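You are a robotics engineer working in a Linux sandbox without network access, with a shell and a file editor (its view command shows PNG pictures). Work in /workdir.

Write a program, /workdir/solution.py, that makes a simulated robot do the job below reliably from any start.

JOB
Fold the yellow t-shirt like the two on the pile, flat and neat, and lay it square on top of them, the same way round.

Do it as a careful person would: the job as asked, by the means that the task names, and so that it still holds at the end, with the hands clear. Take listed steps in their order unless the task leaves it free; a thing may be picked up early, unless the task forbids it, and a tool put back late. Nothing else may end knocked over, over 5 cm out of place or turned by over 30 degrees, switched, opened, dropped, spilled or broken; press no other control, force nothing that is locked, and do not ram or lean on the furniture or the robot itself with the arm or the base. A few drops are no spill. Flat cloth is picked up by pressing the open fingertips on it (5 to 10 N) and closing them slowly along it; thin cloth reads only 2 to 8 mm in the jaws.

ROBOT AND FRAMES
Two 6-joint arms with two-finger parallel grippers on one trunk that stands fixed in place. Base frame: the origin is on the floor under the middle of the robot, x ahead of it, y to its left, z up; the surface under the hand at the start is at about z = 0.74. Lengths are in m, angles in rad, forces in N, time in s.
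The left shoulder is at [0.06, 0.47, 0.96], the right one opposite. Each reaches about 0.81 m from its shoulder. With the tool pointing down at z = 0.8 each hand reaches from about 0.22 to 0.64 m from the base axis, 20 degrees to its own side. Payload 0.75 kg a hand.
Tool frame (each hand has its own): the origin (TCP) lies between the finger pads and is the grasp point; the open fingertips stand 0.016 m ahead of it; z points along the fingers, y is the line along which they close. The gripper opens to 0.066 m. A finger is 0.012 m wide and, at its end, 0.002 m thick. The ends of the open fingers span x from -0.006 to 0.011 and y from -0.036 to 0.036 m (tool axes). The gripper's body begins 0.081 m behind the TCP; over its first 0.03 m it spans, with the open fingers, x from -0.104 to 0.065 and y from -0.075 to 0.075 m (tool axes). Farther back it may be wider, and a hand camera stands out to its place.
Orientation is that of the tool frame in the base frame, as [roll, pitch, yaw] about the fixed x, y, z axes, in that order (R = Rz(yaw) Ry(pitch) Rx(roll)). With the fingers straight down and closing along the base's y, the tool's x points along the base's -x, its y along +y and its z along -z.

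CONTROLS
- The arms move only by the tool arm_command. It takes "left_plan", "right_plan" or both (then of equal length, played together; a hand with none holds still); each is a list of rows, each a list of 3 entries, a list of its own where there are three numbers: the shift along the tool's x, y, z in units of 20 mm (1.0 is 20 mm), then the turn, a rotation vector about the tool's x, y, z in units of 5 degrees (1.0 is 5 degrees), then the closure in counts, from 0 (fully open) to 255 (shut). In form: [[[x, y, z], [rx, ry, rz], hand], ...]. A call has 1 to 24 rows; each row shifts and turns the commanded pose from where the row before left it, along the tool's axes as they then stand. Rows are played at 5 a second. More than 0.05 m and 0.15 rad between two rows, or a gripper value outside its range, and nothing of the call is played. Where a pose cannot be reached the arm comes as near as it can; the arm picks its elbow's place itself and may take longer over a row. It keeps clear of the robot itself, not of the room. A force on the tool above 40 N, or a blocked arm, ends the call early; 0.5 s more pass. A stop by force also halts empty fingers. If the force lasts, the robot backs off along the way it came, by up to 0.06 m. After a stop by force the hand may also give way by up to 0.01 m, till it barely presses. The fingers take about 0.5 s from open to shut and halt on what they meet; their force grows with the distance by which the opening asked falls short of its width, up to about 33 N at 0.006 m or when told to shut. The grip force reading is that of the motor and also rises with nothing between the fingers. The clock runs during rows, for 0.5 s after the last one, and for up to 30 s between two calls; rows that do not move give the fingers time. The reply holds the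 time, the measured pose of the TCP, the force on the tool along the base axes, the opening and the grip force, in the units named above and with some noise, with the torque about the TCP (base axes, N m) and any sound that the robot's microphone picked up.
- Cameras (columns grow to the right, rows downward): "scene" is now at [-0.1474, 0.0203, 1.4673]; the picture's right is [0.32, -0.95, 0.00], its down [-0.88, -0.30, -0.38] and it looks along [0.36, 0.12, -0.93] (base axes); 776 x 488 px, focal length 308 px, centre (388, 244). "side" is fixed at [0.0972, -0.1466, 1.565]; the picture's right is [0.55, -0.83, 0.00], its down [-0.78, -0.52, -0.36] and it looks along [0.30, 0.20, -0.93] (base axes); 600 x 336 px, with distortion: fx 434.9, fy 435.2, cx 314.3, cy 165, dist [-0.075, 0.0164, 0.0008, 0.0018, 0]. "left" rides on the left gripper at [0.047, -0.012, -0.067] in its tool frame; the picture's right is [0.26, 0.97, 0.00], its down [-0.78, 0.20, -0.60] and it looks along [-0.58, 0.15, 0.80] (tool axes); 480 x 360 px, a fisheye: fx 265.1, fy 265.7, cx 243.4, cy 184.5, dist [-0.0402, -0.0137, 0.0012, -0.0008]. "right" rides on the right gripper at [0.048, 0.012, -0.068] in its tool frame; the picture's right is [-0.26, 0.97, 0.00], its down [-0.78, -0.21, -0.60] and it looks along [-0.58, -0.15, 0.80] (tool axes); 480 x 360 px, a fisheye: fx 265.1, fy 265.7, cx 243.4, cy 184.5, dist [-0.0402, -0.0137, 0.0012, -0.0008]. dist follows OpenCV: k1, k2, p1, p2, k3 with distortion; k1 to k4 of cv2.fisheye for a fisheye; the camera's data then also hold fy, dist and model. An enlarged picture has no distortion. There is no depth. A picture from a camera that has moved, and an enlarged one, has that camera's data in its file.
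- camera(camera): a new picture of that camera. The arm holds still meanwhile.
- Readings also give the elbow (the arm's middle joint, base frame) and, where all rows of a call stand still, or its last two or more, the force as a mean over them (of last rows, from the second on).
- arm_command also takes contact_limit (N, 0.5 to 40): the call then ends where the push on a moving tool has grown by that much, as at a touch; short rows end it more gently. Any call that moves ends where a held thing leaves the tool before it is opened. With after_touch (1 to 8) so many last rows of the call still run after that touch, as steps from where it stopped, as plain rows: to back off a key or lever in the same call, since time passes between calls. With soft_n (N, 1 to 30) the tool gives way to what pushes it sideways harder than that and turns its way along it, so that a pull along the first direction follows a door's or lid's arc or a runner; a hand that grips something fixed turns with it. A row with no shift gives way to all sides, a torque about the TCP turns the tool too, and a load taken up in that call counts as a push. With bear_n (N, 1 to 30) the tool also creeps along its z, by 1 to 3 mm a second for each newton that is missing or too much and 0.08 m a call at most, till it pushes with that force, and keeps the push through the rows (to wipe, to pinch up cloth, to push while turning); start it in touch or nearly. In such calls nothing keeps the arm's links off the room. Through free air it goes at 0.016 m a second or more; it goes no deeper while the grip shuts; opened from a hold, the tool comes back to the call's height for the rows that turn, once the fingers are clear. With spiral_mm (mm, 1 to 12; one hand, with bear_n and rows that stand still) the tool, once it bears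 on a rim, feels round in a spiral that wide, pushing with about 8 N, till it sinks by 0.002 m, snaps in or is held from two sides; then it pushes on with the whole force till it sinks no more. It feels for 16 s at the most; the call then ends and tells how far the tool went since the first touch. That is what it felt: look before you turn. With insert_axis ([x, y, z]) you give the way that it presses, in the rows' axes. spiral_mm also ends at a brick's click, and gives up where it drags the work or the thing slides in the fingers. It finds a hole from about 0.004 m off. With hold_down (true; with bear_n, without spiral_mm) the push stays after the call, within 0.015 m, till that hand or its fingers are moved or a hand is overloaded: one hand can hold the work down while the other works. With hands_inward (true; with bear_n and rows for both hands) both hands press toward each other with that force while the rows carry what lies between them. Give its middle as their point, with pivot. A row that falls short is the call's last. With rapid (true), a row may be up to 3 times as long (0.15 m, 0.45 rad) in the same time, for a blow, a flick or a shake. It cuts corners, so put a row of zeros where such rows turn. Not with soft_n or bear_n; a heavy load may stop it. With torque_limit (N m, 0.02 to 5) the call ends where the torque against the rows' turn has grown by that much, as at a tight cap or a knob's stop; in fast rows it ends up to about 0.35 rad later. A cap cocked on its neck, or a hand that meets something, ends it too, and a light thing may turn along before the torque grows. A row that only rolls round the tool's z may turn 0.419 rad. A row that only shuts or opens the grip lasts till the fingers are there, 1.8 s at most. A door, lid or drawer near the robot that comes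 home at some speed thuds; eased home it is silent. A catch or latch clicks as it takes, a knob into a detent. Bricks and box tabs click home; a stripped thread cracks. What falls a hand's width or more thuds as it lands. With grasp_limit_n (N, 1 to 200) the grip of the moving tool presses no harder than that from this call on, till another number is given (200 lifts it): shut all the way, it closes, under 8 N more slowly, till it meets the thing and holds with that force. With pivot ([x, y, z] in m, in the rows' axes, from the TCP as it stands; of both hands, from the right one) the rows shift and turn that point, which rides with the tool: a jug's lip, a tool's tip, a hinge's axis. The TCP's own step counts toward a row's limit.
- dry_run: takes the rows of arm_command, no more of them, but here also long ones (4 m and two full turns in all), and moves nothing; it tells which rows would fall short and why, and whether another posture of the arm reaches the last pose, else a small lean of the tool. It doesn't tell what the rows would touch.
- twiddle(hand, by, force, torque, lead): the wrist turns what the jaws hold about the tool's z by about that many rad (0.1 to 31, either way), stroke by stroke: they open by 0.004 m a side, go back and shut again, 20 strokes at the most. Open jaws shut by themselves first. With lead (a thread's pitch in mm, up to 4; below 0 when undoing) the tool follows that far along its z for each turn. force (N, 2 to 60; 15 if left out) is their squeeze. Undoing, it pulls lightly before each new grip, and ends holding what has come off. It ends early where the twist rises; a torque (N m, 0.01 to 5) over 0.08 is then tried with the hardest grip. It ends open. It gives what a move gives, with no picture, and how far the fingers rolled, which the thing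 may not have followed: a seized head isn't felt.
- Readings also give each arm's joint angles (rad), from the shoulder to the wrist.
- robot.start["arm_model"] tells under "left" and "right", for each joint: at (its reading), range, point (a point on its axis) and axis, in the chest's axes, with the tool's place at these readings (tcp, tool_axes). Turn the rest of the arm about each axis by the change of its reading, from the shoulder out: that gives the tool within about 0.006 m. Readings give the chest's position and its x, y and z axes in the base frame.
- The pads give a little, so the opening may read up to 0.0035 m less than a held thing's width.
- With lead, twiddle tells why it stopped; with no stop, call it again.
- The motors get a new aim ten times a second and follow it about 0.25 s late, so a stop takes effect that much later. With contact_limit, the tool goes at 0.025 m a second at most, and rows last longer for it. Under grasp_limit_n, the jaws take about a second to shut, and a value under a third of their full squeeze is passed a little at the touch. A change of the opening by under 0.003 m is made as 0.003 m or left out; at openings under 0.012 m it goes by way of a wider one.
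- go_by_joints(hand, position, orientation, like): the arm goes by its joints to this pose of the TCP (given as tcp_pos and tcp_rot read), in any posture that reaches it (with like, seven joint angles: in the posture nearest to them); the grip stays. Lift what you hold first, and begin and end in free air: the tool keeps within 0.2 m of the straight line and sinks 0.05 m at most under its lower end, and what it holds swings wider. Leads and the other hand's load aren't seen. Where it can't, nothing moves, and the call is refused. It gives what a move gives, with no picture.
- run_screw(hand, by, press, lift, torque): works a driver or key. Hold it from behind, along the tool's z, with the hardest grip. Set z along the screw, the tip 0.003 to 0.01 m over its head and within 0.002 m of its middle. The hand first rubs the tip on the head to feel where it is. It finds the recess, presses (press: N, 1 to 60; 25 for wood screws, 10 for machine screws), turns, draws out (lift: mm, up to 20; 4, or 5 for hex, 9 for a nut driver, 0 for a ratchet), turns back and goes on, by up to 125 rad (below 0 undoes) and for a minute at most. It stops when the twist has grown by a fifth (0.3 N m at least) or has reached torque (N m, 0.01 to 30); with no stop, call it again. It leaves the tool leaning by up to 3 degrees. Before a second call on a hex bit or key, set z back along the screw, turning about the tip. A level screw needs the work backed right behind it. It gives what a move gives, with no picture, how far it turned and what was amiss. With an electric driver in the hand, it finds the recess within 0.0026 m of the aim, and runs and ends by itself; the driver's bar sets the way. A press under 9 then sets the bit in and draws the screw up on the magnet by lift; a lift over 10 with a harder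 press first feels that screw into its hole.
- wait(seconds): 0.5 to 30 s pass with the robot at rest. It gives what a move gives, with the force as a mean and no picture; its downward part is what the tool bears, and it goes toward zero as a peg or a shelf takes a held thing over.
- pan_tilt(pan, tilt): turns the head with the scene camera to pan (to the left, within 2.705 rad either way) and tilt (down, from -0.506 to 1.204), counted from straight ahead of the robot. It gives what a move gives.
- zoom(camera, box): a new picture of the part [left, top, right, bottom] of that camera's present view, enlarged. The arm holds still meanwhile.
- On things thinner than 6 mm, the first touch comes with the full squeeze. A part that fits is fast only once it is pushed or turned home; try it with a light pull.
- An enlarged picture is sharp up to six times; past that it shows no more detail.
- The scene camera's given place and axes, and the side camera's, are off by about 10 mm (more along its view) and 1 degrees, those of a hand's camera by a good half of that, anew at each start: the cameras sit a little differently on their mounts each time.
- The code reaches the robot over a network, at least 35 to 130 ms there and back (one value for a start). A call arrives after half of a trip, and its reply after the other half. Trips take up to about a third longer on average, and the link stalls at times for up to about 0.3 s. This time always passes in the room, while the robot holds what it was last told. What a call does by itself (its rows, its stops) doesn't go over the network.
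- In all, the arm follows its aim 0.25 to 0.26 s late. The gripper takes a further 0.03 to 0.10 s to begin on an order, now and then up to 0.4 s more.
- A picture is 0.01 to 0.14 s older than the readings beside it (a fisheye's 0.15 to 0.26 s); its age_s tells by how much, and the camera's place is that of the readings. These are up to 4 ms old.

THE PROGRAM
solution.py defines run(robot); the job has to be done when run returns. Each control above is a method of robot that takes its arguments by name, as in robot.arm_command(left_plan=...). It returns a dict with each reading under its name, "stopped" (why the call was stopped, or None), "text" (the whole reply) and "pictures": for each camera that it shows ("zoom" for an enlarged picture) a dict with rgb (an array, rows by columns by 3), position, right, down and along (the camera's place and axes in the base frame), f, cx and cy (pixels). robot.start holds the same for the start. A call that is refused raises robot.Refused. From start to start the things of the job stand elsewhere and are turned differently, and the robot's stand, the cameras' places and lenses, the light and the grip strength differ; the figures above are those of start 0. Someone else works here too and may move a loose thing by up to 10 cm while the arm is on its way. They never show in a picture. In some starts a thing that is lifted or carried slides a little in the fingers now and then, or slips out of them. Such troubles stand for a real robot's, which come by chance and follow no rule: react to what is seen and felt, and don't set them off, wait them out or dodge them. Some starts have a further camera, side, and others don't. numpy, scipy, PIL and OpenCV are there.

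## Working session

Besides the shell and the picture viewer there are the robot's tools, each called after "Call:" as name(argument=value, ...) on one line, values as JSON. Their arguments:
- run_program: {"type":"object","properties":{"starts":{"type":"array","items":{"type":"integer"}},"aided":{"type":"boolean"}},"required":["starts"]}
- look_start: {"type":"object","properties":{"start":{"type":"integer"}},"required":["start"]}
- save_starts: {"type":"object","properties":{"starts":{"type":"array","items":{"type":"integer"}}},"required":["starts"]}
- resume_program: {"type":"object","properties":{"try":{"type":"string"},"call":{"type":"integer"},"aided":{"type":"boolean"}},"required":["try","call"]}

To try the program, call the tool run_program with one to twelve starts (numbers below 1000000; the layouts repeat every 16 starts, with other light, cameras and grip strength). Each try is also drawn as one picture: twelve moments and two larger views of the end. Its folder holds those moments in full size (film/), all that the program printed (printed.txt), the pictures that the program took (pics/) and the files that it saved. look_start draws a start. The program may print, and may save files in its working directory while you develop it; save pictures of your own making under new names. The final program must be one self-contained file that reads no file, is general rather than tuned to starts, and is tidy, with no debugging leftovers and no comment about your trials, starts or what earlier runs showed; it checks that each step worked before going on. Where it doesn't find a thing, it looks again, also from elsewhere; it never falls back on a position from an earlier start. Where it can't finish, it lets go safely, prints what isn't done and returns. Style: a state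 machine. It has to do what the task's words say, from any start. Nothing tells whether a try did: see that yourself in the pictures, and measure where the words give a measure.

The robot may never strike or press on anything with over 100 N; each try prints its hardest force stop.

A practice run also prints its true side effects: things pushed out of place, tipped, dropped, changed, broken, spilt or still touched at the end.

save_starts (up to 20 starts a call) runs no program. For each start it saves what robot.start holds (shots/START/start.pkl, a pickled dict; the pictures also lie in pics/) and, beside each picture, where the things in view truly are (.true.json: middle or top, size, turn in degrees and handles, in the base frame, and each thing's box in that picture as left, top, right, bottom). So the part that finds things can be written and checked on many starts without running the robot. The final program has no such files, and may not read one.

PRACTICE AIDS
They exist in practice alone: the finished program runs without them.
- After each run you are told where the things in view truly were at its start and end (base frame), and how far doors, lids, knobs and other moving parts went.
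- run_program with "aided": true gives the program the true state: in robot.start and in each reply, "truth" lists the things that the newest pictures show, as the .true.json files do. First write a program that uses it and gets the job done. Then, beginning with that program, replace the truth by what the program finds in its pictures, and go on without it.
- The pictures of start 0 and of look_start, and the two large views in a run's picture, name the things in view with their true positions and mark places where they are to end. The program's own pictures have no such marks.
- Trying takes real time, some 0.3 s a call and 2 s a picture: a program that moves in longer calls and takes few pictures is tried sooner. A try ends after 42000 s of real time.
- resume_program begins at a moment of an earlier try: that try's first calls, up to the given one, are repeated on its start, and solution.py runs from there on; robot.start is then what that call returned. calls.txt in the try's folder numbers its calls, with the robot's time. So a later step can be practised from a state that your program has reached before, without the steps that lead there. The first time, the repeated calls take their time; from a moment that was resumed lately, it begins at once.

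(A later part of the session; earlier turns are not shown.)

```bash
cd /workdir; sed -n 930,1400p solution.py
```

```text
def sides_for(along):
    """For each hand, the side of a frame with this direction that lies toward it."""
    return dict(zip(HANDS, SIDES if along[0] > 0 else SIDES[::-1]))


class Spots:
    """Ways in which a frame could lie on the table, to be rated together."""

    def __init__(self, table, pile, origins, turns):
        self.table, self.pile, self.origin = table, pile, np.atleast_2d(origins)
        self.v = heading(np.atleast_1d(turns)).T
        self.sides = sides_for(self.v.mean(0))
        self.pile_shift = np.zeros(2)
        self.cost = 0.06 * np.abs(wrap(np.atleast_1d(turns), np.pi))

    @classmethod
    def everywhere(cls, table, pile, direction):
        turns = direction + np.radians(np.arange(-50, 51, 5))
        x, y, turn = (a.ravel() for a in np.meshgrid(np.arange(0.2, 0.75, 0.01), np.arange(-0.3, 0.4, 0.01), turns))
        return cls(table, pile, np.column_stack([x, y]), turn)

    def world(self, u, v):
        return self.origin + u * self.v[:, ::-1] * [-1, 1] + v * self.v

    def want(self, margin, enough, weight=1.0):
        """A margin costs a little under enough, and much under zero."""
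        self.cost += weight * (np.maximum(enough - margin, 0) + 10 * np.maximum(-margin, 0))

    def on_table(self, u, v, inside=0.0, weight=1.0):
        self.want(depth_in(self.table, self.world(u, v)) - inside, 0.02, weight)

    def off_pile(self, points):
        corners = self.pile.corners(0.015)
        corners = cv2.convexHull(np.float32(np.vstack([corners, corners + self.pile_shift])))[:, 0]
        self.want(-np.max([depth_in(corners, self.world(u, v)) for u, v in points], 0), 0.02, 2.0)

    def before_deck(self, u, v, room):
        self.want(self.world(u, v)[:, 0] - DECK_X - room, 0.02)

    def in_reach(self, hands, points, weight=1.0):
        """One of the hands is to reach all the points, each given as (u, v, height)."""
        margins = [[best_margin(hand, self.world(u, v), height) for u, v, height in points] for hand in hands]
        self.want(np.min(margins, 1).max(0) - 0.005, 0.04, weight)

    def pinch_margin(self, hand, u, v, turns, slack):
        """The reach to spare for a pinch in which the fingers point within slack of one of these turns from v."""
        way = self.world(u, v) - SHOULDER[hand][:2]
        margins = []
        for turn, pitch in itertools.product(turns, (0.5, STEEPEST_PITCH)):
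            yaw = angle_of(self.v.T) + turn
            yaw += np.clip(wrap(angle_of(way.T) - yaw), -slack, slack)
            wrist = way + WRIST[2] * np.sin(pitch) * heading(yaw).T
            height = TABLE_Z - WRIST[2] * np.cos(pitch) - SHOULDER[hand][2]
            margins.append(wrist_range(height) - np.linalg.norm(wrist, axis=1))
        return np.max(margins, 0) - 0.005

    def best(self):
        index = self.cost.argmin()
        return Frame(self.origin[index], self.v[index])


def laying_margin(frame):
    """The reach that the hands have to spare when they lay the shirt on a pile with this frame."""
    return min(best_margin(hand, frame.world([side * 0.06, v]), PILE_HEIGHT + height) - 0.004
               for hand, side in sides_for(frame.v).items() for v, height in STACK)


def both_reach(pile):
    return laying_margin(pile.frame) > -0.03


def fetching_shift(table, pile):
    """The shortest slide, about along its cross axis, that brings the pile well within the reach of both hands.

    It is zero where the pile stands within their reach, and where no slide leaves room to fold the shirt beside it.
    """
    if laying_margin(pile.frame) > 0.004:
        return np.zeros(2)
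    slides = sorted(itertools.product(np.arange(-0.3, 0.3, 0.005), (0.0, -0.25, 0.25)),
                    key=lambda slide: abs(slide[0]) + 0.1 * abs(slide[1]))
    for enough, (way, slant) in itertools.product((0.03, 0.01, 0.0, -0.01, -0.02), slides):
        shift = way * heading(angle_of(pile.frame.u) + slant)
        on_table = depth_in(table, pile.corners() + shift).min() > -0.02
        if on_table and laying_margin(Frame(pile.frame.origin + shift, pile.frame.v)) > enough:
            return shift if has_room(table, pile, shift) else np.zeros(2)
    return np.zeros(2)


def strip_spot(table, pile, side, collar_hand, hem_hand, pile_shift):
    """Where the shirt is to lie with its sides tucked under, its collar away from the robot."""
    spots = Spots.everywhere(table, pile, np.pi)
    spots.pile_shift = pile_shift
    for edge in SIDES:
        spots.on_table(edge * (CREASE + 0.02), 0.0, 0.005)
        spots.on_table(edge * CREASE, LENGTH, -0.01)
        spots.off_pile([(edge * (CREASE + 0.04), v) for v in np.linspace(0.0, LENGTH, 8)])
        spots.before_deck(edge * CREASE, LENGTH, 0.065)
    spots.off_pile([(u, LENGTH) for u in (-0.05, 0.0, 0.05)] + [(side * 0.06, LENGTH + 0.02)])
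    for hand, end in ((collar_hand, -1), (hem_hand, 1)):
        v = CREASE_MIDDLE + end * (CREASE_SPAN / 2 + 0.015)
        spots.in_reach([hand], [(side * u, v, height) for u, height in TUCK])
    for hand, edge in spots.sides.items():
        spots.want(spots.pinch_margin(hand, edge * 0.06, HALF_LENGTH, [-edge * np.pi / 2], FOLD_SLACK), 0.03)
        spots.off_pile([(edge * (CREASE + 0.06), HALF_LENGTH)])
    return spots.best(), spots.cost.min()


def has_room(table, pile, pile_shift):
    """Whether the hands reach enough of the table beside the pile and its way to fold the shirt there."""
    return any(strip_spot(table, pile, side, *hands, pile_shift)[1] < 0.5
               for side in SIDES for hands in (HANDS, HANDS[::-1]))


def packet_spot(table, pile, strip):
    """Where both hands are to lay the folded shirt for one to take it to the pile, turned about as the strip is."""
    spots = Spots.everywhere(table, pile, np.pi)
    spots.cost += 0.1 * np.abs(wrap(angle_of(spots.v.T) - angle_of(strip.v)))
    for hand, side in spots.sides.items():
        for v in (-0.11, 0.11):
            spots.on_table(side * 0.09, v)
        spots.off_pile([(side * u, v) for u in (0.04, 0.15) for v in (-0.1, 0.0, 0.12)])
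        spots.before_deck(side * 0.09, 0.1, 0.06)
        spots.in_reach([hand], [(side * 0.06, v, height) for v, height in STACK])
    return spots.best()


def way_round(pile, packet):
    """Frames from that of the folded shirt, round the pile, to where its fold faces the pile's collar."""
    way, shares = packet.origin - pile.frame.origin, np.linspace(0, 1, 9)
    bearings = angle_of(way) + shares * wrap(angle_of(-pile.frame.v) - angle_of(way))
    turns = angle_of(packet.v) + shares * wrap(angle_of(pile.frame.v) - angle_of(packet.v))
    distances = np.interp(shares, (0, 1), (np.linalg.norm(way), BESIDE_PILE))
    return [Frame(pile.frame.origin + distance * heading(bearing), heading(turn))
            for distance, bearing, turn in zip(distances, bearings, turns)]


def unfolding_spot(table, pile, side, collar_hand, hem_hand):
    """Where a strip is to lie when it is laid down from one edge, so that its other side lies open."""
    spots = Spots.everywhere(table, pile, np.pi)
    for u, v in ((CREASE, 0.0), (CREASE, LENGTH - 0.02), (-HALF_WIDTH, 0.04), (-HALF_WIDTH, LENGTH - 0.02)):
        spots.on_table(side * u, v)
    spots.off_pile([(-side * SLEEVE_END[0], SLEEVE_END[1])]
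                   + [(side * u, v) for u in (CREASE + 0.03, -HALF_WIDTH) for v in np.linspace(0.0, LENGTH, 8)])
    spots.before_deck(-side * CREASE, LENGTH, 0.115)
    for hand, end in ((collar_hand, -1), (hem_hand, 1)):
        v = CREASE_MIDDLE + end * CREASE_SPAN / 2
        spots.in_reach([hand], [(side * u, v, height) for u, height in UNFOLD], 0.5)
        spots.want(spots.pinch_margin(hand, -side * CREASE, v, [np.pi], CREASE_SLACK) - 0.01, 0.05, 0.7)
    return spots.best(), spots.cost.min()


def hem_spot(table, pile):
    """Where the shirt is to lie, its collar away from the robot, when it is laid down from its hem."""
    spots = Spots.everywhere(table, pile, np.pi)
    for hand, side in spots.sides.items():
        spots.on_table(side * SHOULDER_END[0], SHOULDER_END[1], 0.01)
        spots.on_table(side * HALF_WIDTH, LENGTH, 0.015)
        spots.off_pile([(side * SLEEVE_END[0], SLEEVE_END[1])]
                       + [(side * u, v) for u in (0.05, HALF_WIDTH) for v in np.linspace(0.05, LENGTH, 7)])
        spots.before_deck(side * CREASE, 0.0, 0.06)
        spots.before_deck(side * HALF_WIDTH, LENGTH, 0.07)
        spots.in_reach([hand], [(side * HEM_GRIP, 0.0, 0.39), (side * HEM_GRIP, LENGTH - 0.025, 0.015)])
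    return spots.best()


def opening_spot(table, pile, span):
    """Where two hands, span apart, are to end when they lay the shirt away from the robot.

    From there they are to reach one of its creases, the hand on the pile's side at the hem.
    """
    spots = Spots.everywhere(table, pile, 0.0)
    pile_side = np.sign(pile.frame.origin[1])
    spots.cost += np.abs(spots.origin - [0.53, -0.1 * pile_side]) @ [0.3, 0.1]
    for hand, side in spots.sides.items():
        spots.on_table(side * span / 2, 0.0, -0.015)
        spots.on_table(side * HALF_WIDTH, -0.24, 0.0, 0.3)
        spots.off_pile([(side * (span / 2 + 0.035), v) for v in (-0.05, 0.0)]
                       + [(side * u, v) for u in (0.05, HALF_WIDTH) for v in np.linspace(-0.26, 0.03, 6)])
        spots.before_deck(side * HALF_WIDTH, -0.29, 0.02)
        spots.in_reach([hand], [(side * span / 2, 0.0, 0.02), (side * span / 2, -0.31, 0.3)])
    margins = [[spots.pinch_margin(hand, crease * CREASE, -0.17 if side == pile_side else 0.07, [0.0], CREASE_SLACK)
                for hand, side in spots.sides.items()] for crease in SIDES]
    spots.want(np.min(margins, 1).max(0) - 0.01, 0.05, 0.7)
    return spots.best()


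# ---------------------------------------------------------------- the job

PARKED = {"left": Waypoint(at([0.24, 0.5], 0.27), tool_rotation(-0.7, 0.3)),
          "right": Waypoint(at([0.24, -0.5], 0.27), tool_rotation(0.7, 0.3))}
HEAD_POSES = ((0.0, 0.85), (0.0, 1.0), (-0.25, 0.9), (0.25, 0.9))
PRESS_FORCE = 12.0                              # how hard a pinching hand presses
PRESS_DEPTHS = (0.006, 0.011)                   # and how far under the table it may aim for that
RETRY_ROLLS = (0.0, 0.06, -0.06, 0.11)          # a pinch misses where the hand leans and one finger stays in the air
SLEEVE_SPAN = 0.39
DEEP_PLEAT = 0.095                              # so much shorter, a laid shirt may hide a pleat under its shoulders
STRIP_WIDTHS = (0.142, 0.171)                   # between which a good strip's width lies
MOST_TAPER, MOST_OFF_MIDDLE = 0.027, 0.015      # of a good strip, and of its print
RETUCK_LEEWAY = 0.005                           # so much worse may a strip be each time that it is tucked again
# How far the hands pitch inward for a strip's width: that keeps its tucked sides from swinging out.
TOE_IN = ((0.147, 0.17), (0.15, 0.6))
SIZE_TOLERANCE, STICKING_TOLERANCE = 0.025, 0.015
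MOST_FAILURES, MOST_OPENINGS, MOST_TUCKS, MOST_PUSHES = 8, 10, 5, 3


def letting_go(tip, way, sweep=0.025, opening=0.022):
    """Waypoints that open the fingers a little, stroke the pinched edge flat along way, and rise."""
    return [Waypoint(tip + np.r_[way * sweep * share, rise], None, opening)
            for share, rise in ((0.15, 0.0), (0.45, 0.0), (0.8, 0.0), (1.0, 0.01), (1.0, 0.04), (1.0, 0.08))]


class Folder:
    """The state machine: each state is a method that returns the next one."""

    def __init__(self, robot):
        self.robot = robot
        self.arms = Arms(robot)
        self.head_poses, self.choices = itertools.cycle(HEAD_POSES), itertools.cycle((max, min))
        self.overview = self.correction = self.table = None
        self.pile = self.shift = self.home = None   # the pile, how it is to be slid, and where it stood before
        self.shirt = self.frame = self.collar = self.open_sides = self.ends = self.width = self.print_area = None
        self.spot = self.span = self.side = self.rots = None    # how the hands lay what they hold
        self.lookout = self.assess              # the state that looks again after a failure
        self.wanted = ()                        # the choices of grips that were out of reach
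        self.failures = self.openings = self.tucks = self.pushes = 0
        self.way = self.last_way = None         # by what the shirt is to hang, and by what it last hung
        self.seemed_moved = self.was_drawn_out = self.held_pleat = self.may_retuck = self.is_stacked = False
        self.undone = "the shirt is not folded"

    # ------------------------------------------------------------ looking

    def zoom(self, corners):
        """An enlarged picture that holds these points."""
        view = View(self.overview, self.correction)
        pixels = view.pixel(corners)
        limit = np.array(view.rgb.shape[1::-1]) - 1
        box = np.r_[np.clip(pixels.min(0), 0, limit - 20), np.clip(pixels.max(0), 20, limit)]
        picture = self.robot.zoom(camera="scene", box=[int(edge) for edge in box])["pictures"]["zoom"]
        return View(picture, self.correction)

    def zoom_on(self, centre, half, height=0.0):
        return self.zoom([at(centre + half * np.array([i, j]), height) for i in (-1, 1) for j in (-1, 1)])

    def zoom_on_table(self):
        return self.zoom([at([x, y], 0.0) for x, y in ((0.35, 0.66), (0.35, -0.66), (0.12, 0.0), (1.0, 0.0))])

    def park(self, hands=HANDS, opening=0.032):
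        tips = {hand: self.arms.aim[hand].tip for hand in hands}
        for hand in filter(self.arms.is_twisted, hands):
            self.lift(max(tips[hand][2] - TABLE_Z, 0.17), [hand])
            self.arms.go_by_joints(hand, PARKED[hand])
            tips[hand] = PARKED[hand].tip
        self.arms.move({hand: [Waypoint(at(tip, max(tip[2] - TABLE_Z, 0.1))), PARKED[hand]._replace(opening=opening)]
                        for hand, tip in tips.items()})

    def pile_in(self, wide):
        rough = find_pile(wide, [0.5, 0.0], 0.65, 0.003)
        return rough and find_pile(self.zoom_on(rough.frame.origin, 0.16, 0.03), rough.frame.origin, 0.17, 0.00125)

    def see_pile(self, wide):
        """Finds the pile anew, unless the shirt hides a part of it where it was last seen."""
        pile = self.pile_in(wide)
        if self.pile and depth_in(self.pile.corners(), self.shirt.outline).max() > 0:
            pile = pile if pile and (self.pile.size - pile.size).max() < 0.01 else self.pile
        if not pile:
            raise NotFound("the pile is not in view")
        self.pile, self.shift = pile, fetching_shift(self.table, pile)

    def look(self, height=0.004):
        """Takes the hands out of the way and finds the shirt anew."""
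        self.park()
        wide = self.zoom_on_table()
        outline = Shirt(Plan(wide, [0.5, 0.0], 0.65, 0.004, height)).outline
        centre, half = (outline.min(0) + outline.max(0)) / 2, np.ptp(outline, axis=0).max() / 2 + 0.05
        self.shirt = Shirt(Plan(self.zoom_on(centre, half - 0.02, height), centre, half, 0.00125, height))
        return wide

    def see_packet(self):
        """The folded shirt as it lies on the pile."""
        self.look(PILE_HEIGHT + PACKET_HEIGHT / 2)
        return Box(true_outline(self.shirt.plan, self.shirt.outline, PACKET_HEIGHT), self.pile.frame.v)

    def sight_fingertips(self, wide, clearance, x, half):
        """Shows both shut hands to the camera against bare table, near x and half to each side."""
        middles = np.array([[x + dx, y] for dx in np.arange(0, 0.11, 0.02) for y in (0.03, 0.07, -0.02, -0.07, -0.12)])
        tips = np.array([[at(middle + [0, side * half], 0.12) for side in SIDES] for middle in middles])
        bare = np.minimum(clearance(wide.place(wide.pixel(tips), 0.0)).min(1), 0.06)
        reach = np.min([best_margin(hand, tips[:, i, :2], 0.0) for i, hand in enumerate(HANDS)], 0)
        tips = tips[(bare + np.minimum(reach - 0.02, 0) * 10).argmax()]
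        self.arms.move({hand: [Waypoint(tip, tool_rotation(-side * 1.25, 0.6), 0.0)]
                        for hand, side, tip in zip(HANDS, SIDES, tips)})
        view = self.zoom_on(tips.mean(0)[:2], half + 0.1, 0.12)
        pixels = {hand: find_fingertip(view, self.arms.measured(hand)) for hand in HANDS}
        return [(hand, self.arms.measured(hand).tip, view.picture, pixel)
                for hand, pixel in pixels.items() if pixel is not None]

    # ------------------------------------------------------------ handling

    def for_both(self, grips):
        """Two grips, each given to the hand that is better placed for it."""
        choices = [dict(zip(HANDS, order)) for order in (grips, grips[::-1])]
        choices = [c for c in choices if (c["left"].meet - c["right"].meet)[1] > -0.03]
        rated = [(choose_postures(choice, self.pile), choice) for choice in choices]
        rated = [(cost_of(postures.values()), choice) for postures, choice in rated if postures]
        if not rated:
            raise OutOfReach(*choices)
        return min(rated, key=lambda item: item[0])[1]

    def pinch(self, grips):
        """Pinches up the cloth, after a last look that it still lies there."""
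        chosen = choose_postures(grips, self.pile)
        if not chosen:
            raise OutOfReach(grips)
        self.arms.move({hand: [Waypoint(at(place, 0.09), rot, grips[hand].width), Waypoint(at(place, 0.045), rot)]
                        for hand, (_, place, rot) in chosen.items()})
        old = self.shirt.plan
        self.seemed_moved = not self.seemed_moved and self.shirt.has_moved(
            Plan(self.zoom_on(old.centre, old.half), old.centre, old.half, 0.002, old.height))
        if self.seemed_moved:
            raise StepFailed("the shirt seems to have been moved")
        drift = {hand: 0.7 * self.arms.lag(hand)[:2] for hand in grips}
        strokes = dict.fromkeys(grips)
        for retry, roll in enumerate(RETRY_ROLLS):
            shifts = {hand: retry * grips[hand].step - drift[hand] for hand in strokes
                      if not self.arms.holds(hand, grips[hand].least)}
            if not shifts:
                break
            if retry:
                rots = {hand: Rotation.from_rotvec(np.r_[left_of(grips[hand].across), 0.0] * roll) * chosen[hand].rot
                        for hand in shifts}
                self.press({hand: strokes[hand][::-1] for hand in shifts}, 0.016)
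                self.arms.move({hand: [Waypoint(None, rot, grips[hand].width)] for hand, rot in rots.items()})
            self.touch_down({hand: at(chosen[hand].place + shift, grips[hand].width / 2 * np.sin(grips[hand].roll))
                             for hand, shift in shifts.items()})
            strokes = {hand: self.shutting(hand, grips[hand].meet + shift, grips[hand].roll)
                       for hand, shift in shifts.items()}
            self.press(strokes, 0.03)
        self.check_hold(grips)

    def touch_down(self, tips):
        """Lowers open fingers in small steps until each hand bears on the table."""
        arms = self.arms
        for rises in ((0.02, 0.012, 0.007), (0.002,), (-0.002,), (-0.007,), (-0.012,), (-0.017,)):
            with contextlib.suppress(StepFailed):
                arms.move({hand: [Waypoint(tip + rise * UP) for rise in rises] for hand, tip in tips.items()})
            tips = {hand: tip for hand, tip in tips.items()
                    if rises[-1] > 0 and arms.lag(hand)[2] < 0.009 and arms.bearing(hand) < 9
                    or arms.height(hand) > 0.01 and arms.bearing(hand) < 3.5}

    def pressing_level(self, hand):
        """The height to aim for so that a hand that has touched down presses; the less low, the stiffer the arm."""
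        lag, bearing = self.arms.lag(hand)[2], self.arms.bearing(hand)
        depth = np.clip(PRESS_FORCE * max(lag, 0.003) / max(bearing, 1), *PRESS_DEPTHS)
        return self.arms.height(hand) - max(depth, lag + 0.001 * (6 - max(bearing, 0)))

    def shutting(self, hand, meet, roll):
        """Waypoints that press the fingertips down and shut them toward meet."""
        start, _, opening = self.arms.aim[hand]
        level, sinking = self.pressing_level(hand), opening / 2 * np.sin(roll) - 0.003
        return [Waypoint(at(meet * share + start[:2] * (1 - share), level - sinking * share),
                         opening=opening * (1 - share))
                for share in (0.0, 0.0, 0.0, 0.2, 0.4, 0.6, 0.8, 1.0)]

    def press(self, strokes, height):
        """Plays strokes along the table and rises; where the force gets too high, the rest is played more lightly."""
        for relief in (0.0, 0.003, 0.006):
            with contextlib.suppress(StepFailed):
                return self.arms.move({hand: [point._replace(tip=point.tip + relief * UP) for point in stroke]
                                       + [Waypoint(at(stroke[-1].tip, height))] for hand, stroke in strokes.items()})
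            done = min(np.argmin([abs(point.opening - self.arms.measured(hand).opening) for point in stroke])
                       for hand, stroke in strokes.items())
            strokes = {hand: stroke[done:] for hand, stroke in strokes.items()}
        raise StepFailed("the fingers could not be pressed on the cloth")

    def slide(self, hand, path):
        """Presses the open fingertips on the cloth and takes it along through poses, each given as (place, rot)."""
        place, rot = path[0]
        self.arms.move({hand: [Waypoint(at(place, 0.11), rot, 0.06), Waypoint(at(place, 0.045))]})
        self.touch_down({hand: at(place, 0.0)})
        level = self.pressing_level(hand) + 0.002
        self.arms.move({hand: [Waypoint(at(place, level), rot) for place, rot in path]}, 0.08)
        self.lift(0.1, [hand])

    def check_hold(self, hands=HANDS):
        for hand in hands:
            if not self.arms.holds(hand):
                raise StepFailed(f"the {hand} hand holds no cloth")

    def lift(self, height, hands=HANDS):
        self.arms.move({hand: [Waypoint(at(self.arms.aim[hand].tip, height))] for hand in hands})

    def let_go(self, ways, **how):
        self.arms.move({hand: letting_go(self.arms.aim[hand].tip, way, **how) for hand, way in ways.items()})

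    def carry(self, path, hands=HANDS):
        """The hands, their span apart across the spot's axis, go through (v, height) along it."""
        spot, routes = self.spot, {}
        for (hand, side), own in zip(sides_for(spot.v).items(), SIDES):
            rot = tool_rotation(angle_of(-side * spot.u) + own * 0.17, 0.35)
            routes[hand] = [Waypoint(at(spot.world([side * self.span / 2, v]), height), rot) for v, height in path]
        self.arms.move({hand: routes[hand] for hand in hands})

    def along_crease(self, path, speed=0.24):
        """The hands at the crease's ends go through (u, height), each given for both or for each of them."""
        routes = {}
        for i, (hand, end) in enumerate(zip(self.rots, (-1, 1))):
            v = CREASE_MIDDLE + end * self.span / 2
            own = [[np.broadcast_to(value, 2)[i] for value in point] for point in path]
            routes[hand] = [Waypoint(at(self.spot.world([self.side * u, v]), height), self.rots[hand])
                            for u, height in own]
        self.arms.move(routes, speed)
        self.check_hold()

    def let_go_crease(self):
        outward = 1.5 * self.side * self.spot.u
        self.let_go({hand: unit(outward + end * self.spot.v) for hand, end in zip(self.rots, (-1, 1))})

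    def hold_fold(self, frame, path, speed=0.24, slope=0.0):
        """The hands at the fold go through (v, height) in a frame; slope is how much too high the left one runs."""
        turn = Rotation.from_rotvec(UP * wrap(angle_of(frame.v) - angle_of(self.frame.v)))
        routes = {}
        for (hand, rot), own in zip(self.rots.items(), SIDES):
            u = sides_for(frame.v)[hand] * self.span / 2
            tips = [at(frame.world([u, v]), height - own * slope / 2) for v, height in path]
            routes[hand] = [Waypoint(tip, swung(hand, tip, turn * rot)) for tip in tips]
        self.arms.move(routes, speed)

    def lift_fold(self):
        self.lookout = self.assess
        self.hold_fold(self.frame, [(HALF_LENGTH, 0.15), (HALF_LENGTH, 0.27)])

    def lay_fold(self, frame, level, lookout):
        """Lays what hangs by its fold down on a level over the table, collar first, and lets go."""
        path = [(v, level + height) for v, height in STACK]
        self.hold_fold(frame, path[:STACK_TOUCH])
        self.check_hold()
        slope = self.arms.height("left") - self.arms.height("right")
        try:
            self.hold_fold(frame, path[STACK_TOUCH:], 0.15, slope)
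        except StepFailed:
            if min(map(self.arms.height, HANDS)) > level + 0.07:
                raise
        self.lookout = lookout
        self.let_go({hand: side * frame.u for hand, side in sides_for(frame.v).items()}, sweep=0.045, opening=0.03)

    def push_pile(self, goal):
        """Slides the pile sideways to a goal frame with the open fingertips of the nearer hand, low on its side."""
        frame = self.pile.frame
        across, along = frame.local(goal.origin)
        side, hand = np.sign(across), nearer_hand(frame.origin)
        contact = -np.array([side, np.clip(along / abs(across), -0.3, 0.3)]) * (self.pile.size[0] / 2 + 0.004)

        def beside(frame, gap, height):
            return at(frame.world(contact - [side * gap, 0.0]), height)

        ahead = azimuth(hand, beside(frame, 0.0, 0.0))
        halfway = tool_rotation(ahead + wrap(angle_of(side * frame.u) - ahead) / 2, 0.5)
        first, last = (tool_rotation(angle_of(side * each.u), 0.5) for each in (frame, goal))
        self.pushes += 1
        self.arms.move({hand: [Waypoint(beside(frame, 0.05, 0.2), halfway, 0.06),
                               Waypoint(beside(frame, 0.05, 0.11), first), Waypoint(beside(frame, 0.05, 0.02))]})
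        pushed = Waypoint(beside(goal, 0.0, 0.007), last)
        self.arms.move({hand: [Waypoint(beside(frame, 0.04, 0.007)), pushed, pushed]}, 0.08)
        self.arms.move({hand: [Waypoint(beside(goal, 0.04, 0.025)), Waypoint(beside(goal, 0.05, 0.11)),
                               Waypoint(beside(goal, 0.05, 0.2), halfway)]})
        self.pile.frame = goal

    # ------------------------------------------------------------ states: opening the shirt

    def survey(self):
        """Finds the table, then sets the camera right by where it sees the fingertips."""
```

```bash
cd /workdir; sed -n 1400,1862p solution.py
```

```text
        """Finds the table, then sets the camera right by where it sees the fingertips."""
        pan, tilt = next(self.head_poses)
        self.robot.pan_tilt(pan=pan, tilt=tilt)
        self.park(opening=0.0)
        self.overview = self.robot.camera(camera="scene")["pictures"]["scene"]
        self.correction = np.zeros(6)
        wide = self.zoom_on_table()
        plan = Plan(wide, [0.5, 0.0], 0.65, 0.004, 0.0)
        pile = find_pile(wide, [0.5, 0.0], 0.65, 0.003)
        if not pile:
            raise NotFound("the pile is not in view")
        table = find_table(plan, pile.frame.origin)
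        room = plan.cell * ndimage.distance_transform_edt(plan.fill(table) & (yellow_mask(plan) + blue_mask(plan) == 0))
        sightings = []
        for x, half in ((0.52, 0.11), (0.36, 0.13), (0.45, 0.09), (0.3, 0.1)):
            sightings += self.sight_fingertips(wide, lambda xy: plan.read(room, xy), x, half)
            solution = solve_camera(sightings)
            if solution:
                self.correction, offsets = solution
                self.arms.shift_readings(offsets)
                corners = wide.pixel([at(corner, 0.0) for corner in table])
                self.table = View(wide.picture, self.correction).place(corners, 0.0)
                return self.lookout
        raise NotFound("the fingertips were not seen clearly")

    def assess(self):
        """Sees whether the shirt lies open and face up, with its hem and collar free."""
        self.lookout = self.assess
        self.see_pile(self.look())
        hem = self.shirt.match(HEM_PATTERN)
        is_upright = (self.shirt.chest() or hem.frame).v @ hem.frame.v > 0.5
        self.frame = hem.frame if hem.score > 0.7 and self.shirt.area > 0.048 and is_upright else None
        if self.frame:
            collar = self.shirt.collar(hem.frame)
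            self.collar, self.open_sides = collar.frame, SIDES
            if self.held_pleat and hem.frame.local(collar.frame.origin)[1] > DEEP_PLEAT:
                self.held_pleat, self.way = False, "hem"
                return self.hang_by_hem
            if collar.score > 0.005 and self.shirt.shows_print and self.shirt.area > 0.06:
                return self.hang_by_crease
        return self.choose_opening

    def choose_opening(self):
        """Chooses the best way to hang a shirt that does not lie open, but not the same way twice running."""
        self.openings += 1
        if not has_room(self.table, self.pile, self.shift):
            raise GiveUp("the hands reach too little of the table to fold the shirt beside the pile")
        if self.openings > MOST_OPENINGS:
            raise GiveUp("the shirt could not be spread flat, so it is not folded")
        shirt = self.shirt
        corners = shirt.neighbouring_corners(next(self.choices)) if self.was_drawn_out else shirt.limb_ends()
        ways = {"hem": (self.frame, self.hang_by_hem),
                "sleeves": (shirt.sleeve_ends(self.frame), self.hang_by_ends),
                "chest": (shirt.chest_ends(), self.hang_by_ends),
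                "corners": (corners, self.hang_by_ends)}
        self.way = next((way for way, (ends, _) in ways.items() if ends and way != self.last_way), None)
        self.ends, state = ways.get(self.way, (None, self.open_heap))
        return state

    def take_up(self, grips):
        """Pinches up the shirt in the chosen way."""
        self.pinch(grips)
        self.last_way, self.was_drawn_out = self.way, False

    def open_heap(self):
        """Takes the shirt by its two far ends; of the nearer one, which is seen better, it takes less."""
        grips = [end_grip(end, out, depth) for (end, out), depth in zip(self.shirt.far_ends(), (0.01, 0.015))]
        self.take_up(self.for_both(grips))
        return self.spread

    def hang_by_ends(self):
        """Takes the shirt by the ends of its sleeves, or by two other corners that lie free."""
        self.take_up(self.for_both([edge_grip(end, self.shirt.way_out(end), 0.022) for end in self.ends]))
        return self.spread

    def spread(self):
        """Draws the hands apart in the air; where the shirt is taut too soon, slack lets it fall open."""
        self.spot = opening_spot(self.table, self.pile, SLEEVE_SPAN)
        self.span = np.clip(self.arms.span(), 0.24, SLEEVE_SPAN)
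        self.lift(0.13)
        for _ in range(3):
            self.carry([(-0.25, 0.3), (-0.25, 0.34)])
            while self.span < SLEEVE_SPAN and self.arms.span() > self.span - 0.02:
                self.span = min(self.span + (0.03 if self.arms.span() > self.span - 0.01 else 0.015), SLEEVE_SPAN)
                self.carry([(-0.25, 0.34)])
            self.check_hold()
            if self.arms.span() > SLEEVE_SPAN - 0.025:
                return self.lay_open
            self.span = 0.24
            self.carry([(-0.25, 0.4), (-0.2, 0.33), (-0.25, 0.4)])
        return self.recover

    def lay_open(self):
        """Lays the hanging shirt on its back, its collar away from the robot."""
        self.carry(LAY_OPEN)
        self.let_go({"left": self.spot.u, "right": -self.spot.u})
        self.was_drawn_out = True
        return self.assess

    def hang_by_hem(self):
        """Hangs the shirt from the corners of its hem, so that its top unfolds, and lays it down again."""
        frame, grips = self.frame, []
        for side in SIDES:
            place = frame.world([side * HEM_GRIP, self.shirt.end_edge(frame, 1, side * HEM_GRIP) - 0.03])
            grips.append(crease_grip(place, frame.v, -side * frame.u, 0.9))
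        self.take_up(self.for_both(grips))
        self.spot, self.span = hem_spot(self.table, self.pile), self.arms.span() + 0.004
        self.lift(0.1)
        self.carry([(0.2, 0.3), (0.12, 0.42)])
        self.check_hold()
        self.carry([(-0.02, 0.41), (-0.02, 0.38), (0.035, 0.33), (LENGTH - 0.05, 0.04), (LENGTH - 0.02, 0.015)])
        self.let_go({hand: self.spot.v for hand in HANDS})
        return self.assess

    # ------------------------------------------------------------ states: folding the sides under

    def crease_grips(self, slack, side, collar_hand, hem_hand):
        grips = {}
        for hand, frame, end, station in ((collar_hand, self.collar, -1, 0.06),
                                          (hem_hand, self.frame, 1, LENGTH - 0.04)):
            u = side * np.clip(self.shirt.side_edge(frame, side, station, station)[0] - 0.014, 0.055, CREASE)
            place = frame.world([u, self.shirt.end_edge(frame, end, u) - end * 0.023])
            grips[hand] = crease_grip(place, -side * frame.u, -end * frame.v, slack)
        return grips

    def edge_grips(self, side, collar_hand, hem_hand):
        frame, grips = self.frame, {}
        for hand, end in ((collar_hand, -1), (hem_hand, 1)):
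            v = self.shirt.end_edge(frame, end, side * 0.04) - end * 0.035
            place = frame.world([side * (self.shirt.side_edge(frame, side, v, v)[0] - 0.025), v])
            grips[hand] = loose_grip(place, frame.v, -side * frame.u)
        return grips

    def take_lengthwise(self, sides, grips_for, spot_for, worst_spot=np.inf):
        """Pinches both ends of the side that suits the hands best; tells whether there was a way to do so."""
        options = []
        for side, hands in itertools.product(sides, (HANDS, HANDS[::-1])):
            grips = grips_for(side, *hands)
            postures = choose_postures(grips, self.pile)
            if postures and (grips["left"].meet - grips["right"].meet)[1] > -0.1:
                spot, cost = spot_for(self.table, self.pile, side, *hands)
                if spot.v @ self.frame.v > 0 and cost < worst_spot:
                    options.append((cost_of(postures.values()) + 10 * cost, side, grips, spot))
        if options:
            _, self.side, grips, self.spot = min(options, key=lambda option: option[0])
            self.pinch(grips)
            turn = Rotation.from_rotvec(UP * wrap(angle_of(self.spot.v) - angle_of(self.frame.v)))
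            self.rots = {hand: turn * self.arms.aim[hand].rot for hand in grips}
            self.lookout, self.last_way, self.was_drawn_out = self.assess, None, False
        return bool(options)

    def hang_by_crease(self):
        """Takes the shirt at both ends of the line along which one side is to be folded under."""
        spot_for = functools.partial(strip_spot, pile_shift=self.shift)
        for slack in (CREASE_SLACK, 1.0, 1.5):
            if self.take_lengthwise(self.open_sides, functools.partial(self.crease_grips, slack), spot_for):
                return self.stretch_crease
        return self.choose_opening if self.open_sides == SIDES else self.assess

    def stretch_crease(self):
        """Draws the crease out just over the table, then lets the shirt hang from it and draws it taut."""
        self.lift(0.08)
        for span in np.linspace(max(self.arms.span(), CREASE_SPAN - 0.054), CREASE_SPAN, 4):
            self.span = span
            self.along_crease([(0.04, 0.08)])
            if self.arms.span() < span - 0.02 and self.openings < MOST_OPENINGS:
                return self.drop_crease
        self.along_crease([(0.04, 0.2), TUCK[0]])
        while self.arms.span() > self.span - 0.014 and self.span < LENGTH - 0.02:
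            self.span += 0.014
            self.along_crease(TUCK[:1])
        return self.tuck_sides

    def drop_crease(self):
        """Lets go of a crease that is taut too soon: a hand holds a hidden pleat, so the shirt is to be spread anew."""
        self.span, self.openings, self.held_pleat = self.arms.span() - 0.01, self.openings + 1, True
        self.along_crease([(0.01, 0.05), (-0.02, 0.02)])
        self.let_go_crease()
        if self.open_sides != SIDES:
            return self.assess
        self.look()
        self.ends, self.way = self.shirt.widest_points(self.spot), "sleeves"
        return self.hang_by_ends

    def tuck_sides(self):
        """Lays the far side down, the body over it, and the held side under the body."""
        (u, height), collar_hand = TUCK[TUCK_TURN - 2], next(iter(self.rots))
        spare = best_margin(collar_hand, self.spot.world([self.side * u, CREASE_MIDDLE - self.span / 2]), height)
        extra = TUCK_EXTRA if self.open_sides == SIDES else RETUCK_EXTRA
        extra = extra - OUTSTRETCHED * np.interp(spare, (0.0, 0.1), (1.0, 0.0))
        self.along_crease([(u, height + extra) for u, height in TUCK[1:TUCK_TURN]]
                          + [(u + extra, height) for u, height in TUCK[TUCK_TURN:]], 0.18)
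        self.lookout, self.tucks = self.check_strip, self.tucks + 1
        self.may_retuck = self.tucks < MOST_TUCKS
        self.let_go_crease()
        return self.check_strip

    def check_strip(self):
        """Measures the strip; a crooked one is tucked anew."""
        self.see_pile(self.look(0.008))
        box = Box(self.shirt.outline, self.spot.v)
        self.frame = Frame(box.frame.world([0.0, box.frame.local(box.outline)[:, 1].min()]), box.frame.v)
        (self.width, length), self.print_area = box.size, self.shirt.print_area
        edges = np.array([self.shirt.side_edge(self.frame, side, 0.06, LENGTH - 0.04) for side in SIDES])
        if length < LENGTH - 0.05 or self.width > 2 * HALF_WIDTH - 0.05 or not self.shirt.shows_print:
            return self.assess
        bumps = max(from_line(edge).max() for edge in edges)
        off_middle = abs(self.frame.local(self.shirt.print_centre)[0] - PRINT_MIDDLE[0])
        excess = max(self.width - STRIP_WIDTHS[1], np.ptp(edges.sum(0)) - MOST_TAPER, off_middle - MOST_OFF_MIDDLE)
        is_good = self.width > STRIP_WIDTHS[0] and bumps < 0.015 and excess < RETUCK_LEEWAY * (self.tucks - 1)
        if self.may_retuck and not is_good:
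            return self.hang_by_edge
        self.may_retuck = False
        return self.fetch_pile if np.linalg.norm(self.shift) > 0.01 and self.pushes < MOST_PUSHES else self.take_strip

    def hang_by_edge(self):
        """Takes a crooked strip at both ends of one long edge; where it cannot, the strip stays as it is."""
        if self.take_lengthwise(SIDES, self.edge_grips, unfolding_spot, 0.2):
            return self.unfold_side
        self.may_retuck = False
        return self.check_strip

    def unfold_side(self):
        """Lets the strip hang from its edge, so that the other side falls open, and lays it down so."""
        self.span = self.arms.span() + 0.03
        self.lift(0.08)
        self.along_crease([(-0.04, 0.22), UNFOLD[0]])
        self.along_crease(UNFOLD[1:], 0.18)
        self.lookout = self.check_side
        self.let_go_crease()
        return self.check_side

    def check_side(self):
        """Sees whether that side lies open and straight; its edge, the collar and the print vote on the middle."""
        self.see_pile(self.look())
        side, frame = -self.side, Box(self.shirt.outline, self.spot.v).frame
        hem = self.shirt.end_edge(frame, 1, 0.0)
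        edge = self.shirt.side_edge(frame, side, hem - 0.16, hem - 0.04)
        self.frame = Frame(frame.world([side * (np.median(edge) - HALF_WIDTH), hem - LENGTH]), frame.v)
        collar, score = self.shirt.collar(self.frame)
        middles = self.frame.local([self.frame.origin, collar.origin, self.shirt.print_centre])[:, 0]
        self.collar = Frame(self.frame.world([np.median(middles), 0.0]), frame.v)
        if score > 0.005 and self.shirt.shows_print and np.ptp(edge) < 0.025:
            self.open_sides = [side]
            return self.hang_by_crease
        return self.assess

    # ------------------------------------------------------------ states: stacking

    def fetch_pile(self):
        """Slides the pile to where both hands reach over it."""
        self.home = self.home or self.pile.frame
        self.push_pile(Frame(self.pile.frame.origin + self.shift, self.pile.frame.v))
        return self.check_strip

    def take_strip(self):
        """Takes the strip by both sides at half its length."""
        frame, grips = self.frame, {}
        for slack in (FOLD_SLACK, 2 * FOLD_SLACK):
            for hand, side in sides_for(frame.v).items():
                u = side * (self.shirt.side_edge(frame, side, HALF_LENGTH - 0.01, HALF_LENGTH + 0.01).mean() - 0.023)
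                grips[hand] = fold_grip(frame.world([u, HALF_LENGTH]), frame.v, -side * frame.u, slack)
            if choose_postures(grips, self.pile):
                break
        self.pinch(grips)
        self.span = np.linalg.norm(grips["left"].meet - grips["right"].meet) + 0.012
        toe_in = -np.r_[frame.v, 0.0] * np.interp(self.width, *TOE_IN)
        self.rots = {hand: Rotation.from_rotvec(side * toe_in) * self.arms.aim[hand].rot
                     for hand, side in sides_for(frame.v).items()}
        return self.lay_on_pile if both_reach(self.pile) else self.lay_on_table

    def lay_on_table(self):
        """Folds the strip in half on the table, where only one hand reaches the pile."""
        self.spot = packet_spot(self.table, self.pile, self.frame)
        self.lift_fold()
        self.lay_fold(self.spot, 0.0, self.check_packet)
        return self.check_packet

    def check_packet(self):
        """Measures the folded shirt on the table, and sees whether its fold faces the pile's collar."""
        self.see_pile(self.look(PACKET_HEIGHT / 2))
        packet, pile = Box(true_outline(self.shirt.plan, self.shirt.outline, PACKET_HEIGHT), self.spot.v), self.pile
        if np.abs(packet.size - pile.size).max() > 0.06 or not self.shirt.shows_print:
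            return self.assess
        self.frame = packet.frame
        off_place = np.linalg.norm(pile.frame.local(packet.frame.origin) + [0.0, BESIDE_PILE])
        is_ready = off_place < 0.03 and packet.frame.v @ pile.frame.v > 0.95
        return self.draw_on_pile if is_ready or self.pushes >= MOST_PUSHES else self.slide_packet

    def slide_packet(self):
        """Slides the folded shirt round the pile to that place, under the open fingertips of one hand."""
        hand, frames = nearer_hand(self.pile.frame.origin), way_round(self.pile, self.frame)
        lead = 0.03 * unit(frames[0].local(frames[1].origin))
        middle = frames[len(frames) // 2]
        yaw = azimuth(hand, middle.origin) - angle_of(middle.v)
        self.pushes, self.spot = self.pushes + 1, frames[-1]
        self.slide(hand, [(frame.world(lead), tool_rotation(yaw + angle_of(frame.v), 0.4)) for frame in frames])
        return self.check_packet

    def draw_on_pile(self):
        """Takes the folded shirt by the middle of its fold and draws it onto the pile; hanging, it would pleat."""
        pile, hand = self.pile.frame, nearer_hand(self.pile.frame.origin)
        frame = Frame(self.frame.origin, pile.v)
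        u = np.mean([side * self.shirt.side_edge(frame, side, 0.02, 0.06) for side in SIDES])
        self.pinch({hand: packet_grip(frame.world([u, self.shirt.end_edge(frame, 1, u)]), frame.v)})
        self.lift(0.07, [hand])
        aside = sides_for(pile.v)[hand] * DRAW_ASIDE
        route = [Waypoint(at(pile.world([aside, v]), PILE_HEIGHT + height)) for v, height in DRAW]
        self.arms.move({hand: route}, 0.12)
        self.check_hold([hand])
        self.lookout = self.check_pile
        self.let_go({hand: pile.v}, sweep=0.03, opening=0.04)
        return self.flatten

    def lay_on_pile(self):
        """Lifts the shirt, so that it hangs folded in half, and lays it on the pile where that is seen now."""
        self.lift_fold()
        seen = self.pile_in(self.zoom_on_table())
        if seen and np.abs(seen.size - self.pile.size).max() < 0.01 and seen.frame.v @ self.pile.frame.v > 0.8:
            if np.linalg.norm(seen.frame.origin - self.pile.frame.origin) > 0.015:
                self.pile = seen
        self.lay_fold(self.pile.frame, PILE_HEIGHT, self.check_pile)
        return self.flatten

    def flatten(self):
        """Pats down the ridge that the fingers have left along the fold."""
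        frame, hand = self.pile.frame, nearer_hand(self.pile.frame.origin)
        side = sides_for(frame.v)[hand]
        self.park(set(HANDS) - {hand})
        rot = tool_rotation(angle_of(-side * frame.u), STEEPEST_PITCH if both_reach(self.pile) else 0.3)
        pats = [Waypoint(at(frame.world([side * u, RIDGE]), PILE_HEIGHT + height), rot)
                for u in (0.06, -0.06, -0.025, 0.025) for height in (0.07, 0.009, 0.009, 0.07)]
        self.arms.move({hand: [Waypoint(pats[0].tip + 0.05 * UP, rot)]})
        self.arms.move({hand: pats}, 0.12)
        return self.check_pile

    def check_pile(self):
        """Measures the folded shirt against the pile."""
        packet, pile = self.see_packet(), self.pile
        low, high = extent_of(packet.outline, pile.frame) - extent_of(pile.outline, pile.frame)
        sticking_out = -depth_in(packet.corners(), packet.outline).min()
        off_middle = abs(packet.frame.local(self.shirt.print_centre)[0])
        self.is_stacked, self.undone = True, None
        if np.abs([low, high, high - low]).max() > SIZE_TOLERANCE or packet.frame.v @ pile.frame.v < 0.96:
            self.undone = "the folded shirt does not lie square on the pile"
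        is_pleated = self.shirt.print_area < 0.8 * self.print_area
        if sticking_out > STICKING_TOLERANCE or is_pleated or off_middle > SIZE_TOLERANCE:
            self.undone = "the shirt on the pile is not folded neatly"
        return self.finish

    def finish(self):
        """Takes the hands away, once the pile stands where it stood."""
        self.lookout = self.finish
        if self.home:
            self.pushes = 0
            return self.return_pile
        self.park()
        return None

    def return_pile(self):
        """Slides the pile back, and again while it is seen beside its place."""
        home, self.home = self.home, None
        self.push_pile(home)
        if self.is_stacked:
            self.pile.frame = self.see_packet().frame
        else:
            self.see_pile(self.look())
        across, along = np.abs(self.pile.frame.local(home.origin))
        if across > max(0.025, along) and self.pushes < MOST_PUSHES:
            self.home = home
            return self.return_pile
        if np.hypot(across, along) > 0.05:
            self.undone = self.undone or "the pile is not back in its place"
        return self.finish

    # ------------------------------------------------------------ states: when a step has failed

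    def slide_shirt(self):
        """Slides the shirt under the open fingertips of one hand: a heap by its middle, a flat one by its front."""
        shift = sliding_shift(self.wanted, self.shirt.outline, self.table, self.pile)
        if shift is None:
            return self.draw_out
        frame, options = Frame(self.shirt.centre, shift), []
        front = self.shirt.end_edge(frame, 1, 0.0) - 0.04 if self.shirt.area > 0.045 else 0.0
        for back, hand in itertools.product(np.arange(0, front + 0.06, 0.02), HANDS):
            place = frame.world([0.0, front - back])
            start, end = (postures_for(hand, loose_grip(xy, frame.u, frame.v), self.pile)
                          for xy in (place, place + shift))
            if start and end:
                options.append((start[0].cost + end[0].cost + 40 * back, hand, start[0]))
        if not options:
            return self.draw_out
        _, hand, (_, place, rot) = min(options, key=lambda option: option[0])
        self.slide(hand, [(place, rot), (place + 1.1 * shift, rot)])
        return self.lookout

    def draw_out(self):
        """Lifts the shirt with one hand, by an end that this hand reaches well."""
        options = []
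        for end, hand in itertools.product(self.shirt.outline[::8], HANDS):
            grip = edge_grip(end, self.shirt.way_out(end), 0.022)
            for posture in postures_for(hand, grip, self.pile)[:1]:
                options.append((posture.cost - 15 * np.linalg.norm(end - self.shirt.centre), hand, grip))
        if not options:
            raise GiveUp("the shirt lies beyond the reach of both hands, so it is not folded")
        _, hand, grip = min(options, key=lambda option: option[0])
        self.lookout = self.assess
        self.pinch({hand: grip})
        self.lift(0.15, [hand])
        return self.recover

    def recover(self):
        """Lays down slack what hangs from the hands, drawn out over the table; one hand, unless they stand abreast."""
        hanging = [hand for hand in HANDS if self.arms.holds(hand) and self.arms.height(hand) > 0.1]
        if not hanging or not self.pile:
            return self.release
        self.spot = opening_spot(self.table, self.pile, SLEEVE_SPAN)
        ahead, abreast, _ = self.arms.aim["left"].tip - self.arms.aim["right"].tip
        if len(hanging) == 2 and abreast > abs(ahead):
            self.span = self.arms.span() - 0.04
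            self.carry([(-0.27, 0.32), (-0.22, 0.2), (-0.06, 0.025)])
        else:
            holder = max(hanging, key=lambda hand: self.arms.aim[hand].tip[0])
            self.park(set(HANDS) - {holder})
            for span, place in ((-0.15, (-0.1, 0.36)), (SLEEVE_SPAN, (-0.06, 0.025))):
                self.span = span
                self.carry([place], [holder])
        return self.release

    def release(self):
        """Opens both hands, takes them away, and looks again unless too much has failed."""
        for hand, side in zip(HANDS, SIDES):
            tip = self.arms.aim[hand].tip + [0.0, 0.025 * side, 0.03]
            raised = at(tip, max(tip[2] - TABLE_Z, 0.15))
            with contextlib.suppress(StepFailed):
                self.arms.move({hand: [Waypoint(opening=0.032), Waypoint(tip), Waypoint(raised)]})
        for hand in HANDS:
            self.arms.go_by_joints(hand, PARKED[hand])
        if self.failures >= MOST_FAILURES:
            return self.finish
        return self.lookout if self.table is not None else self.survey

    def run(self):
        state = self.survey
        while state and self.failures < MOST_FAILURES + 3:
            try:
                state = state()
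            except GiveUp as reason:
                self.undone, state = str(reason), self.finish
            except Exception as failure:        # whatever it was, the hands have to let go safely
                print(f"{state.__name__} failed: {failure}")
                self.failures += 1
                if isinstance(failure, NotFound):
                    self.table = None
                if isinstance(failure, OutOfReach) and self.failures < MOST_FAILURES:
                    self.wanted, state = failure.choices, self.slide_shirt
                else:
                    state = self.release if state == self.recover else self.recover
        print(f"Not done: {self.undone}." if self.undone else "The shirt lies folded on the pile.")


def run(robot):
    Folder(robot).run()
```

```bash
cd /workdir/runs/097_start365; ls; sed -n 14,85p calls.txt | cut -c1-260
```

```text
calls.txt
film
film.png
pics
printed.txt
solution.py
14 13.1 s zoom
15 16.4 s arm_command
16 16.4 s zoom
17 17.6 s arm_command
18 18.3 s arm_command
19 19.1 s arm_command
20 21.6 s arm_command
21 23.0 s arm_command
22 24.7 s arm_command
23 25.6 s arm_command
24 26.5 s arm_command
25 28.0 s arm_command
26 30.6 s arm_command
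27 33.5 s arm_command
28 36.2 s arm_command
29 37.4 s arm_command
30 38.9 s arm_command
31 39.8 s go_by_joints
32 41.9 s go_by_joints
33 42.8 s arm_command
34 42.9 s zoom
35 42.9 s zoom
36 43.1 s zoom
37 46.9 s arm_command
38 46.9 s zoom
39 48.1 s arm_command
40 48.9 s arm_command
41 51.3 s arm_command
42 53.6 s arm_command
43 54.4 s arm_command
44 55.6 s arm_command
45 56.3 s arm_command
46 57.1 s arm_command
47 59.4 s arm_command
48 61.8 s arm_command
49 62.5 s arm_command
50 63.7 s arm_command
51 64.5 s arm_command
52 65.2 s arm_command
53 67.7 s arm_command
54 70.0 s arm_command
55 71.0 s arm_command
56 72.2 s arm_command
57 72.9 s arm_command
58 75.2 s arm_command
59 76.8 s arm_command
60 83.0 s arm_command
61 85.4 s go_by_joints
62 87.4 s go_by_joints
63 88.4 s arm_command
64 88.5 s zoom
65 88.5 s zoom
66 88.7 s zoom
67 92.3 s arm_command
68 92.3 s zoom
69 93.5 s arm_command
70 94.3 s arm_command
71 95.0 s arm_command
72 97.4 s arm_command
73 100.0 s arm_command
74 100.7 s arm_command
75 101.9 s arm_command
76 102.6 s arm_command
77 103.4 s arm_command
78 105.7 s arm_command
79 108.1 s arm_command
80 108.8 s arm_command
81 110.1 s arm_command
82 110.9 s arm_command
83 111.6 s arm_command
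84 114.0 s arm_command
85 116.3 s arm_command
```

```bash
cd /workdir/dev; cat off.py; ls; cat ed.py; cat x_var.py; cat x_run.py | head -120
```

```text
import sys,os; sys.path.insert(0,'/workdir/dev'); os.chdir('/workdir/tmp')
from sol import *
import pickle,json,glob,re
def loadpic(f):
    j=json.load(open(f[:-4]+'.json'))
    j={k:(np.array(v) if isinstance(v,list) else v) for k,v in j.items()}; j['rgb']=cv2.imread(f)[:,:,::-1].copy(); return j
def zooms(run): return sorted(glob.glob(f'/workdir/runs/{run}/pics/*zoom.png'))
def draw(im,P,xy,c,closed=True): cv2.polylines(im,[np.round(P.pixel(xy)).astype(np.int32)],closed,c,1)
def dots(im,P,xy,c,r=2):
    for p in np.round(P.pixel(np.reshape(xy,(-1,2)))).astype(int): cv2.circle(im,tuple(int(v) for v in p),r,c,-1)
def sheet(T,n,f='a.jpg'):
    h=max(t.shape[0] for t in T); w=max(t.shape[1] for t in T); T=[np.pad(t,((0,h-t.shape[0]),(0,w-t.shape[1]),(0,0))) for t in T]; T+=[T[0]*0]*(-len(T)%n)
    cv2.imwrite('/workdir/tmp/'+f,np.vstack([np.hstack(T[i:i+n]) for i in range(0,len(T),n)]))
def ck(run,n):
    m=object.__new__(Folder); m.robot=None; restore(m,f'/workdir/runs/{run}/ck{n:03d}.pkl'); return m
def cks(run): return [int(f[-7:-4]) for f in sorted(glob.glob(f'/workdir/runs/{run}/ck*.pkl'))]
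__pycache__
allpics.py
border.py
both.py
build.py
ch1.py
ch2.py
cmp.py
colpr.py
combos.py
costs.py
creases.py
e1.py
e10.py
e11.py
e12.py
e13.py
e2.py
e3.py
e4.py
e5.py
e6.py
e7.py
e8.py
e9.py
ed.py
ends.py
farends.py
farends2.py
farends3.py
fe4.py
fe5.py
fe6.py
feet.py
film.py
firsts.py
folds.py
halves.py
hangs.py
hv.py
isl.py
l10.py
l10b.py
l10c.py
l10d.py
l10e.py
last.sh
lastpics.py
lay10.py
layf.py
layouts.py
lib0.py
log.txt
meas.py
meas2.py
mock.py
moved.py
moved2.py
nb.py
off.py
opens.py
pick.py
pleats.py
r319.py
reach_heap.py
rehang.py
rej.py
rows.py
seq.sh
seqv.py
shape.py
shape2.py
shear.py
shear2.py
shifts.py
show.sh
skew.py
sol.py
solution_093.py
solution_096.py
spans.py
spots.py
spotstat.py
src
src_012
src_013
src_019
src_020
src_025
src_026
src_032
src_038
src_039
src_042
src_053
src_060
src_064
src_069
src_074
src_075
src_076
src_079
src_081
src_084
src_088
src_089
src_090
src_092
src_093
src_094
src_095
src_096
stack.py
stretch.py
tab.pkl
tab.py
tables.py
touch.py
truew.py
twist.py
v183.py
vs.py
wid2.py
wid3.py
widths.py
wrist.py
x336.py
x_cal.py
x_e.py
x_par.py
x_pr.py
x_run.py
x_slide.py
x_spots.py
x_var.py
def sub(f,a,b,n=1):
    s=open(f).read(); assert s.count(a)>=1,(f,a); assert n==0 or s.count(a)==n,(f,a,s.count(a)); open(f,'w').write(s.replace(a,b))
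def between(f,a,b,new):
    s=open(f).read(); i=s.index(a); j=s.index(b,i); open(f,'w').write(s[:i]+new+s[j:])
A,B,C,D,P,M=['/workdir/dev/src/'+n+'.py' for n in('a_base','b_camera','c_scene','d_shirt','e_plan','f_machine')]
LIMIT=200
PILES=1
VARIANTS={}
_checkpoint=checkpoint
def checkpoint(m,state):
    _checkpoint(m,state)
    t=m.arms.reading['time_s']
    if t>LIMIT and state.__name__ in ('open_heap','hang_by_ends','hang_by_hem','hang_by_crease') or t>LIMIT+60: raise KeyboardInterrupt

def run(robot):
    globals().update(VARIANTS.get(start_no(),{}))
    try: Folder(Counted(robot)).run()
    except BaseException:
        import traceback; log(traceback.format_exc()[-900:])
```

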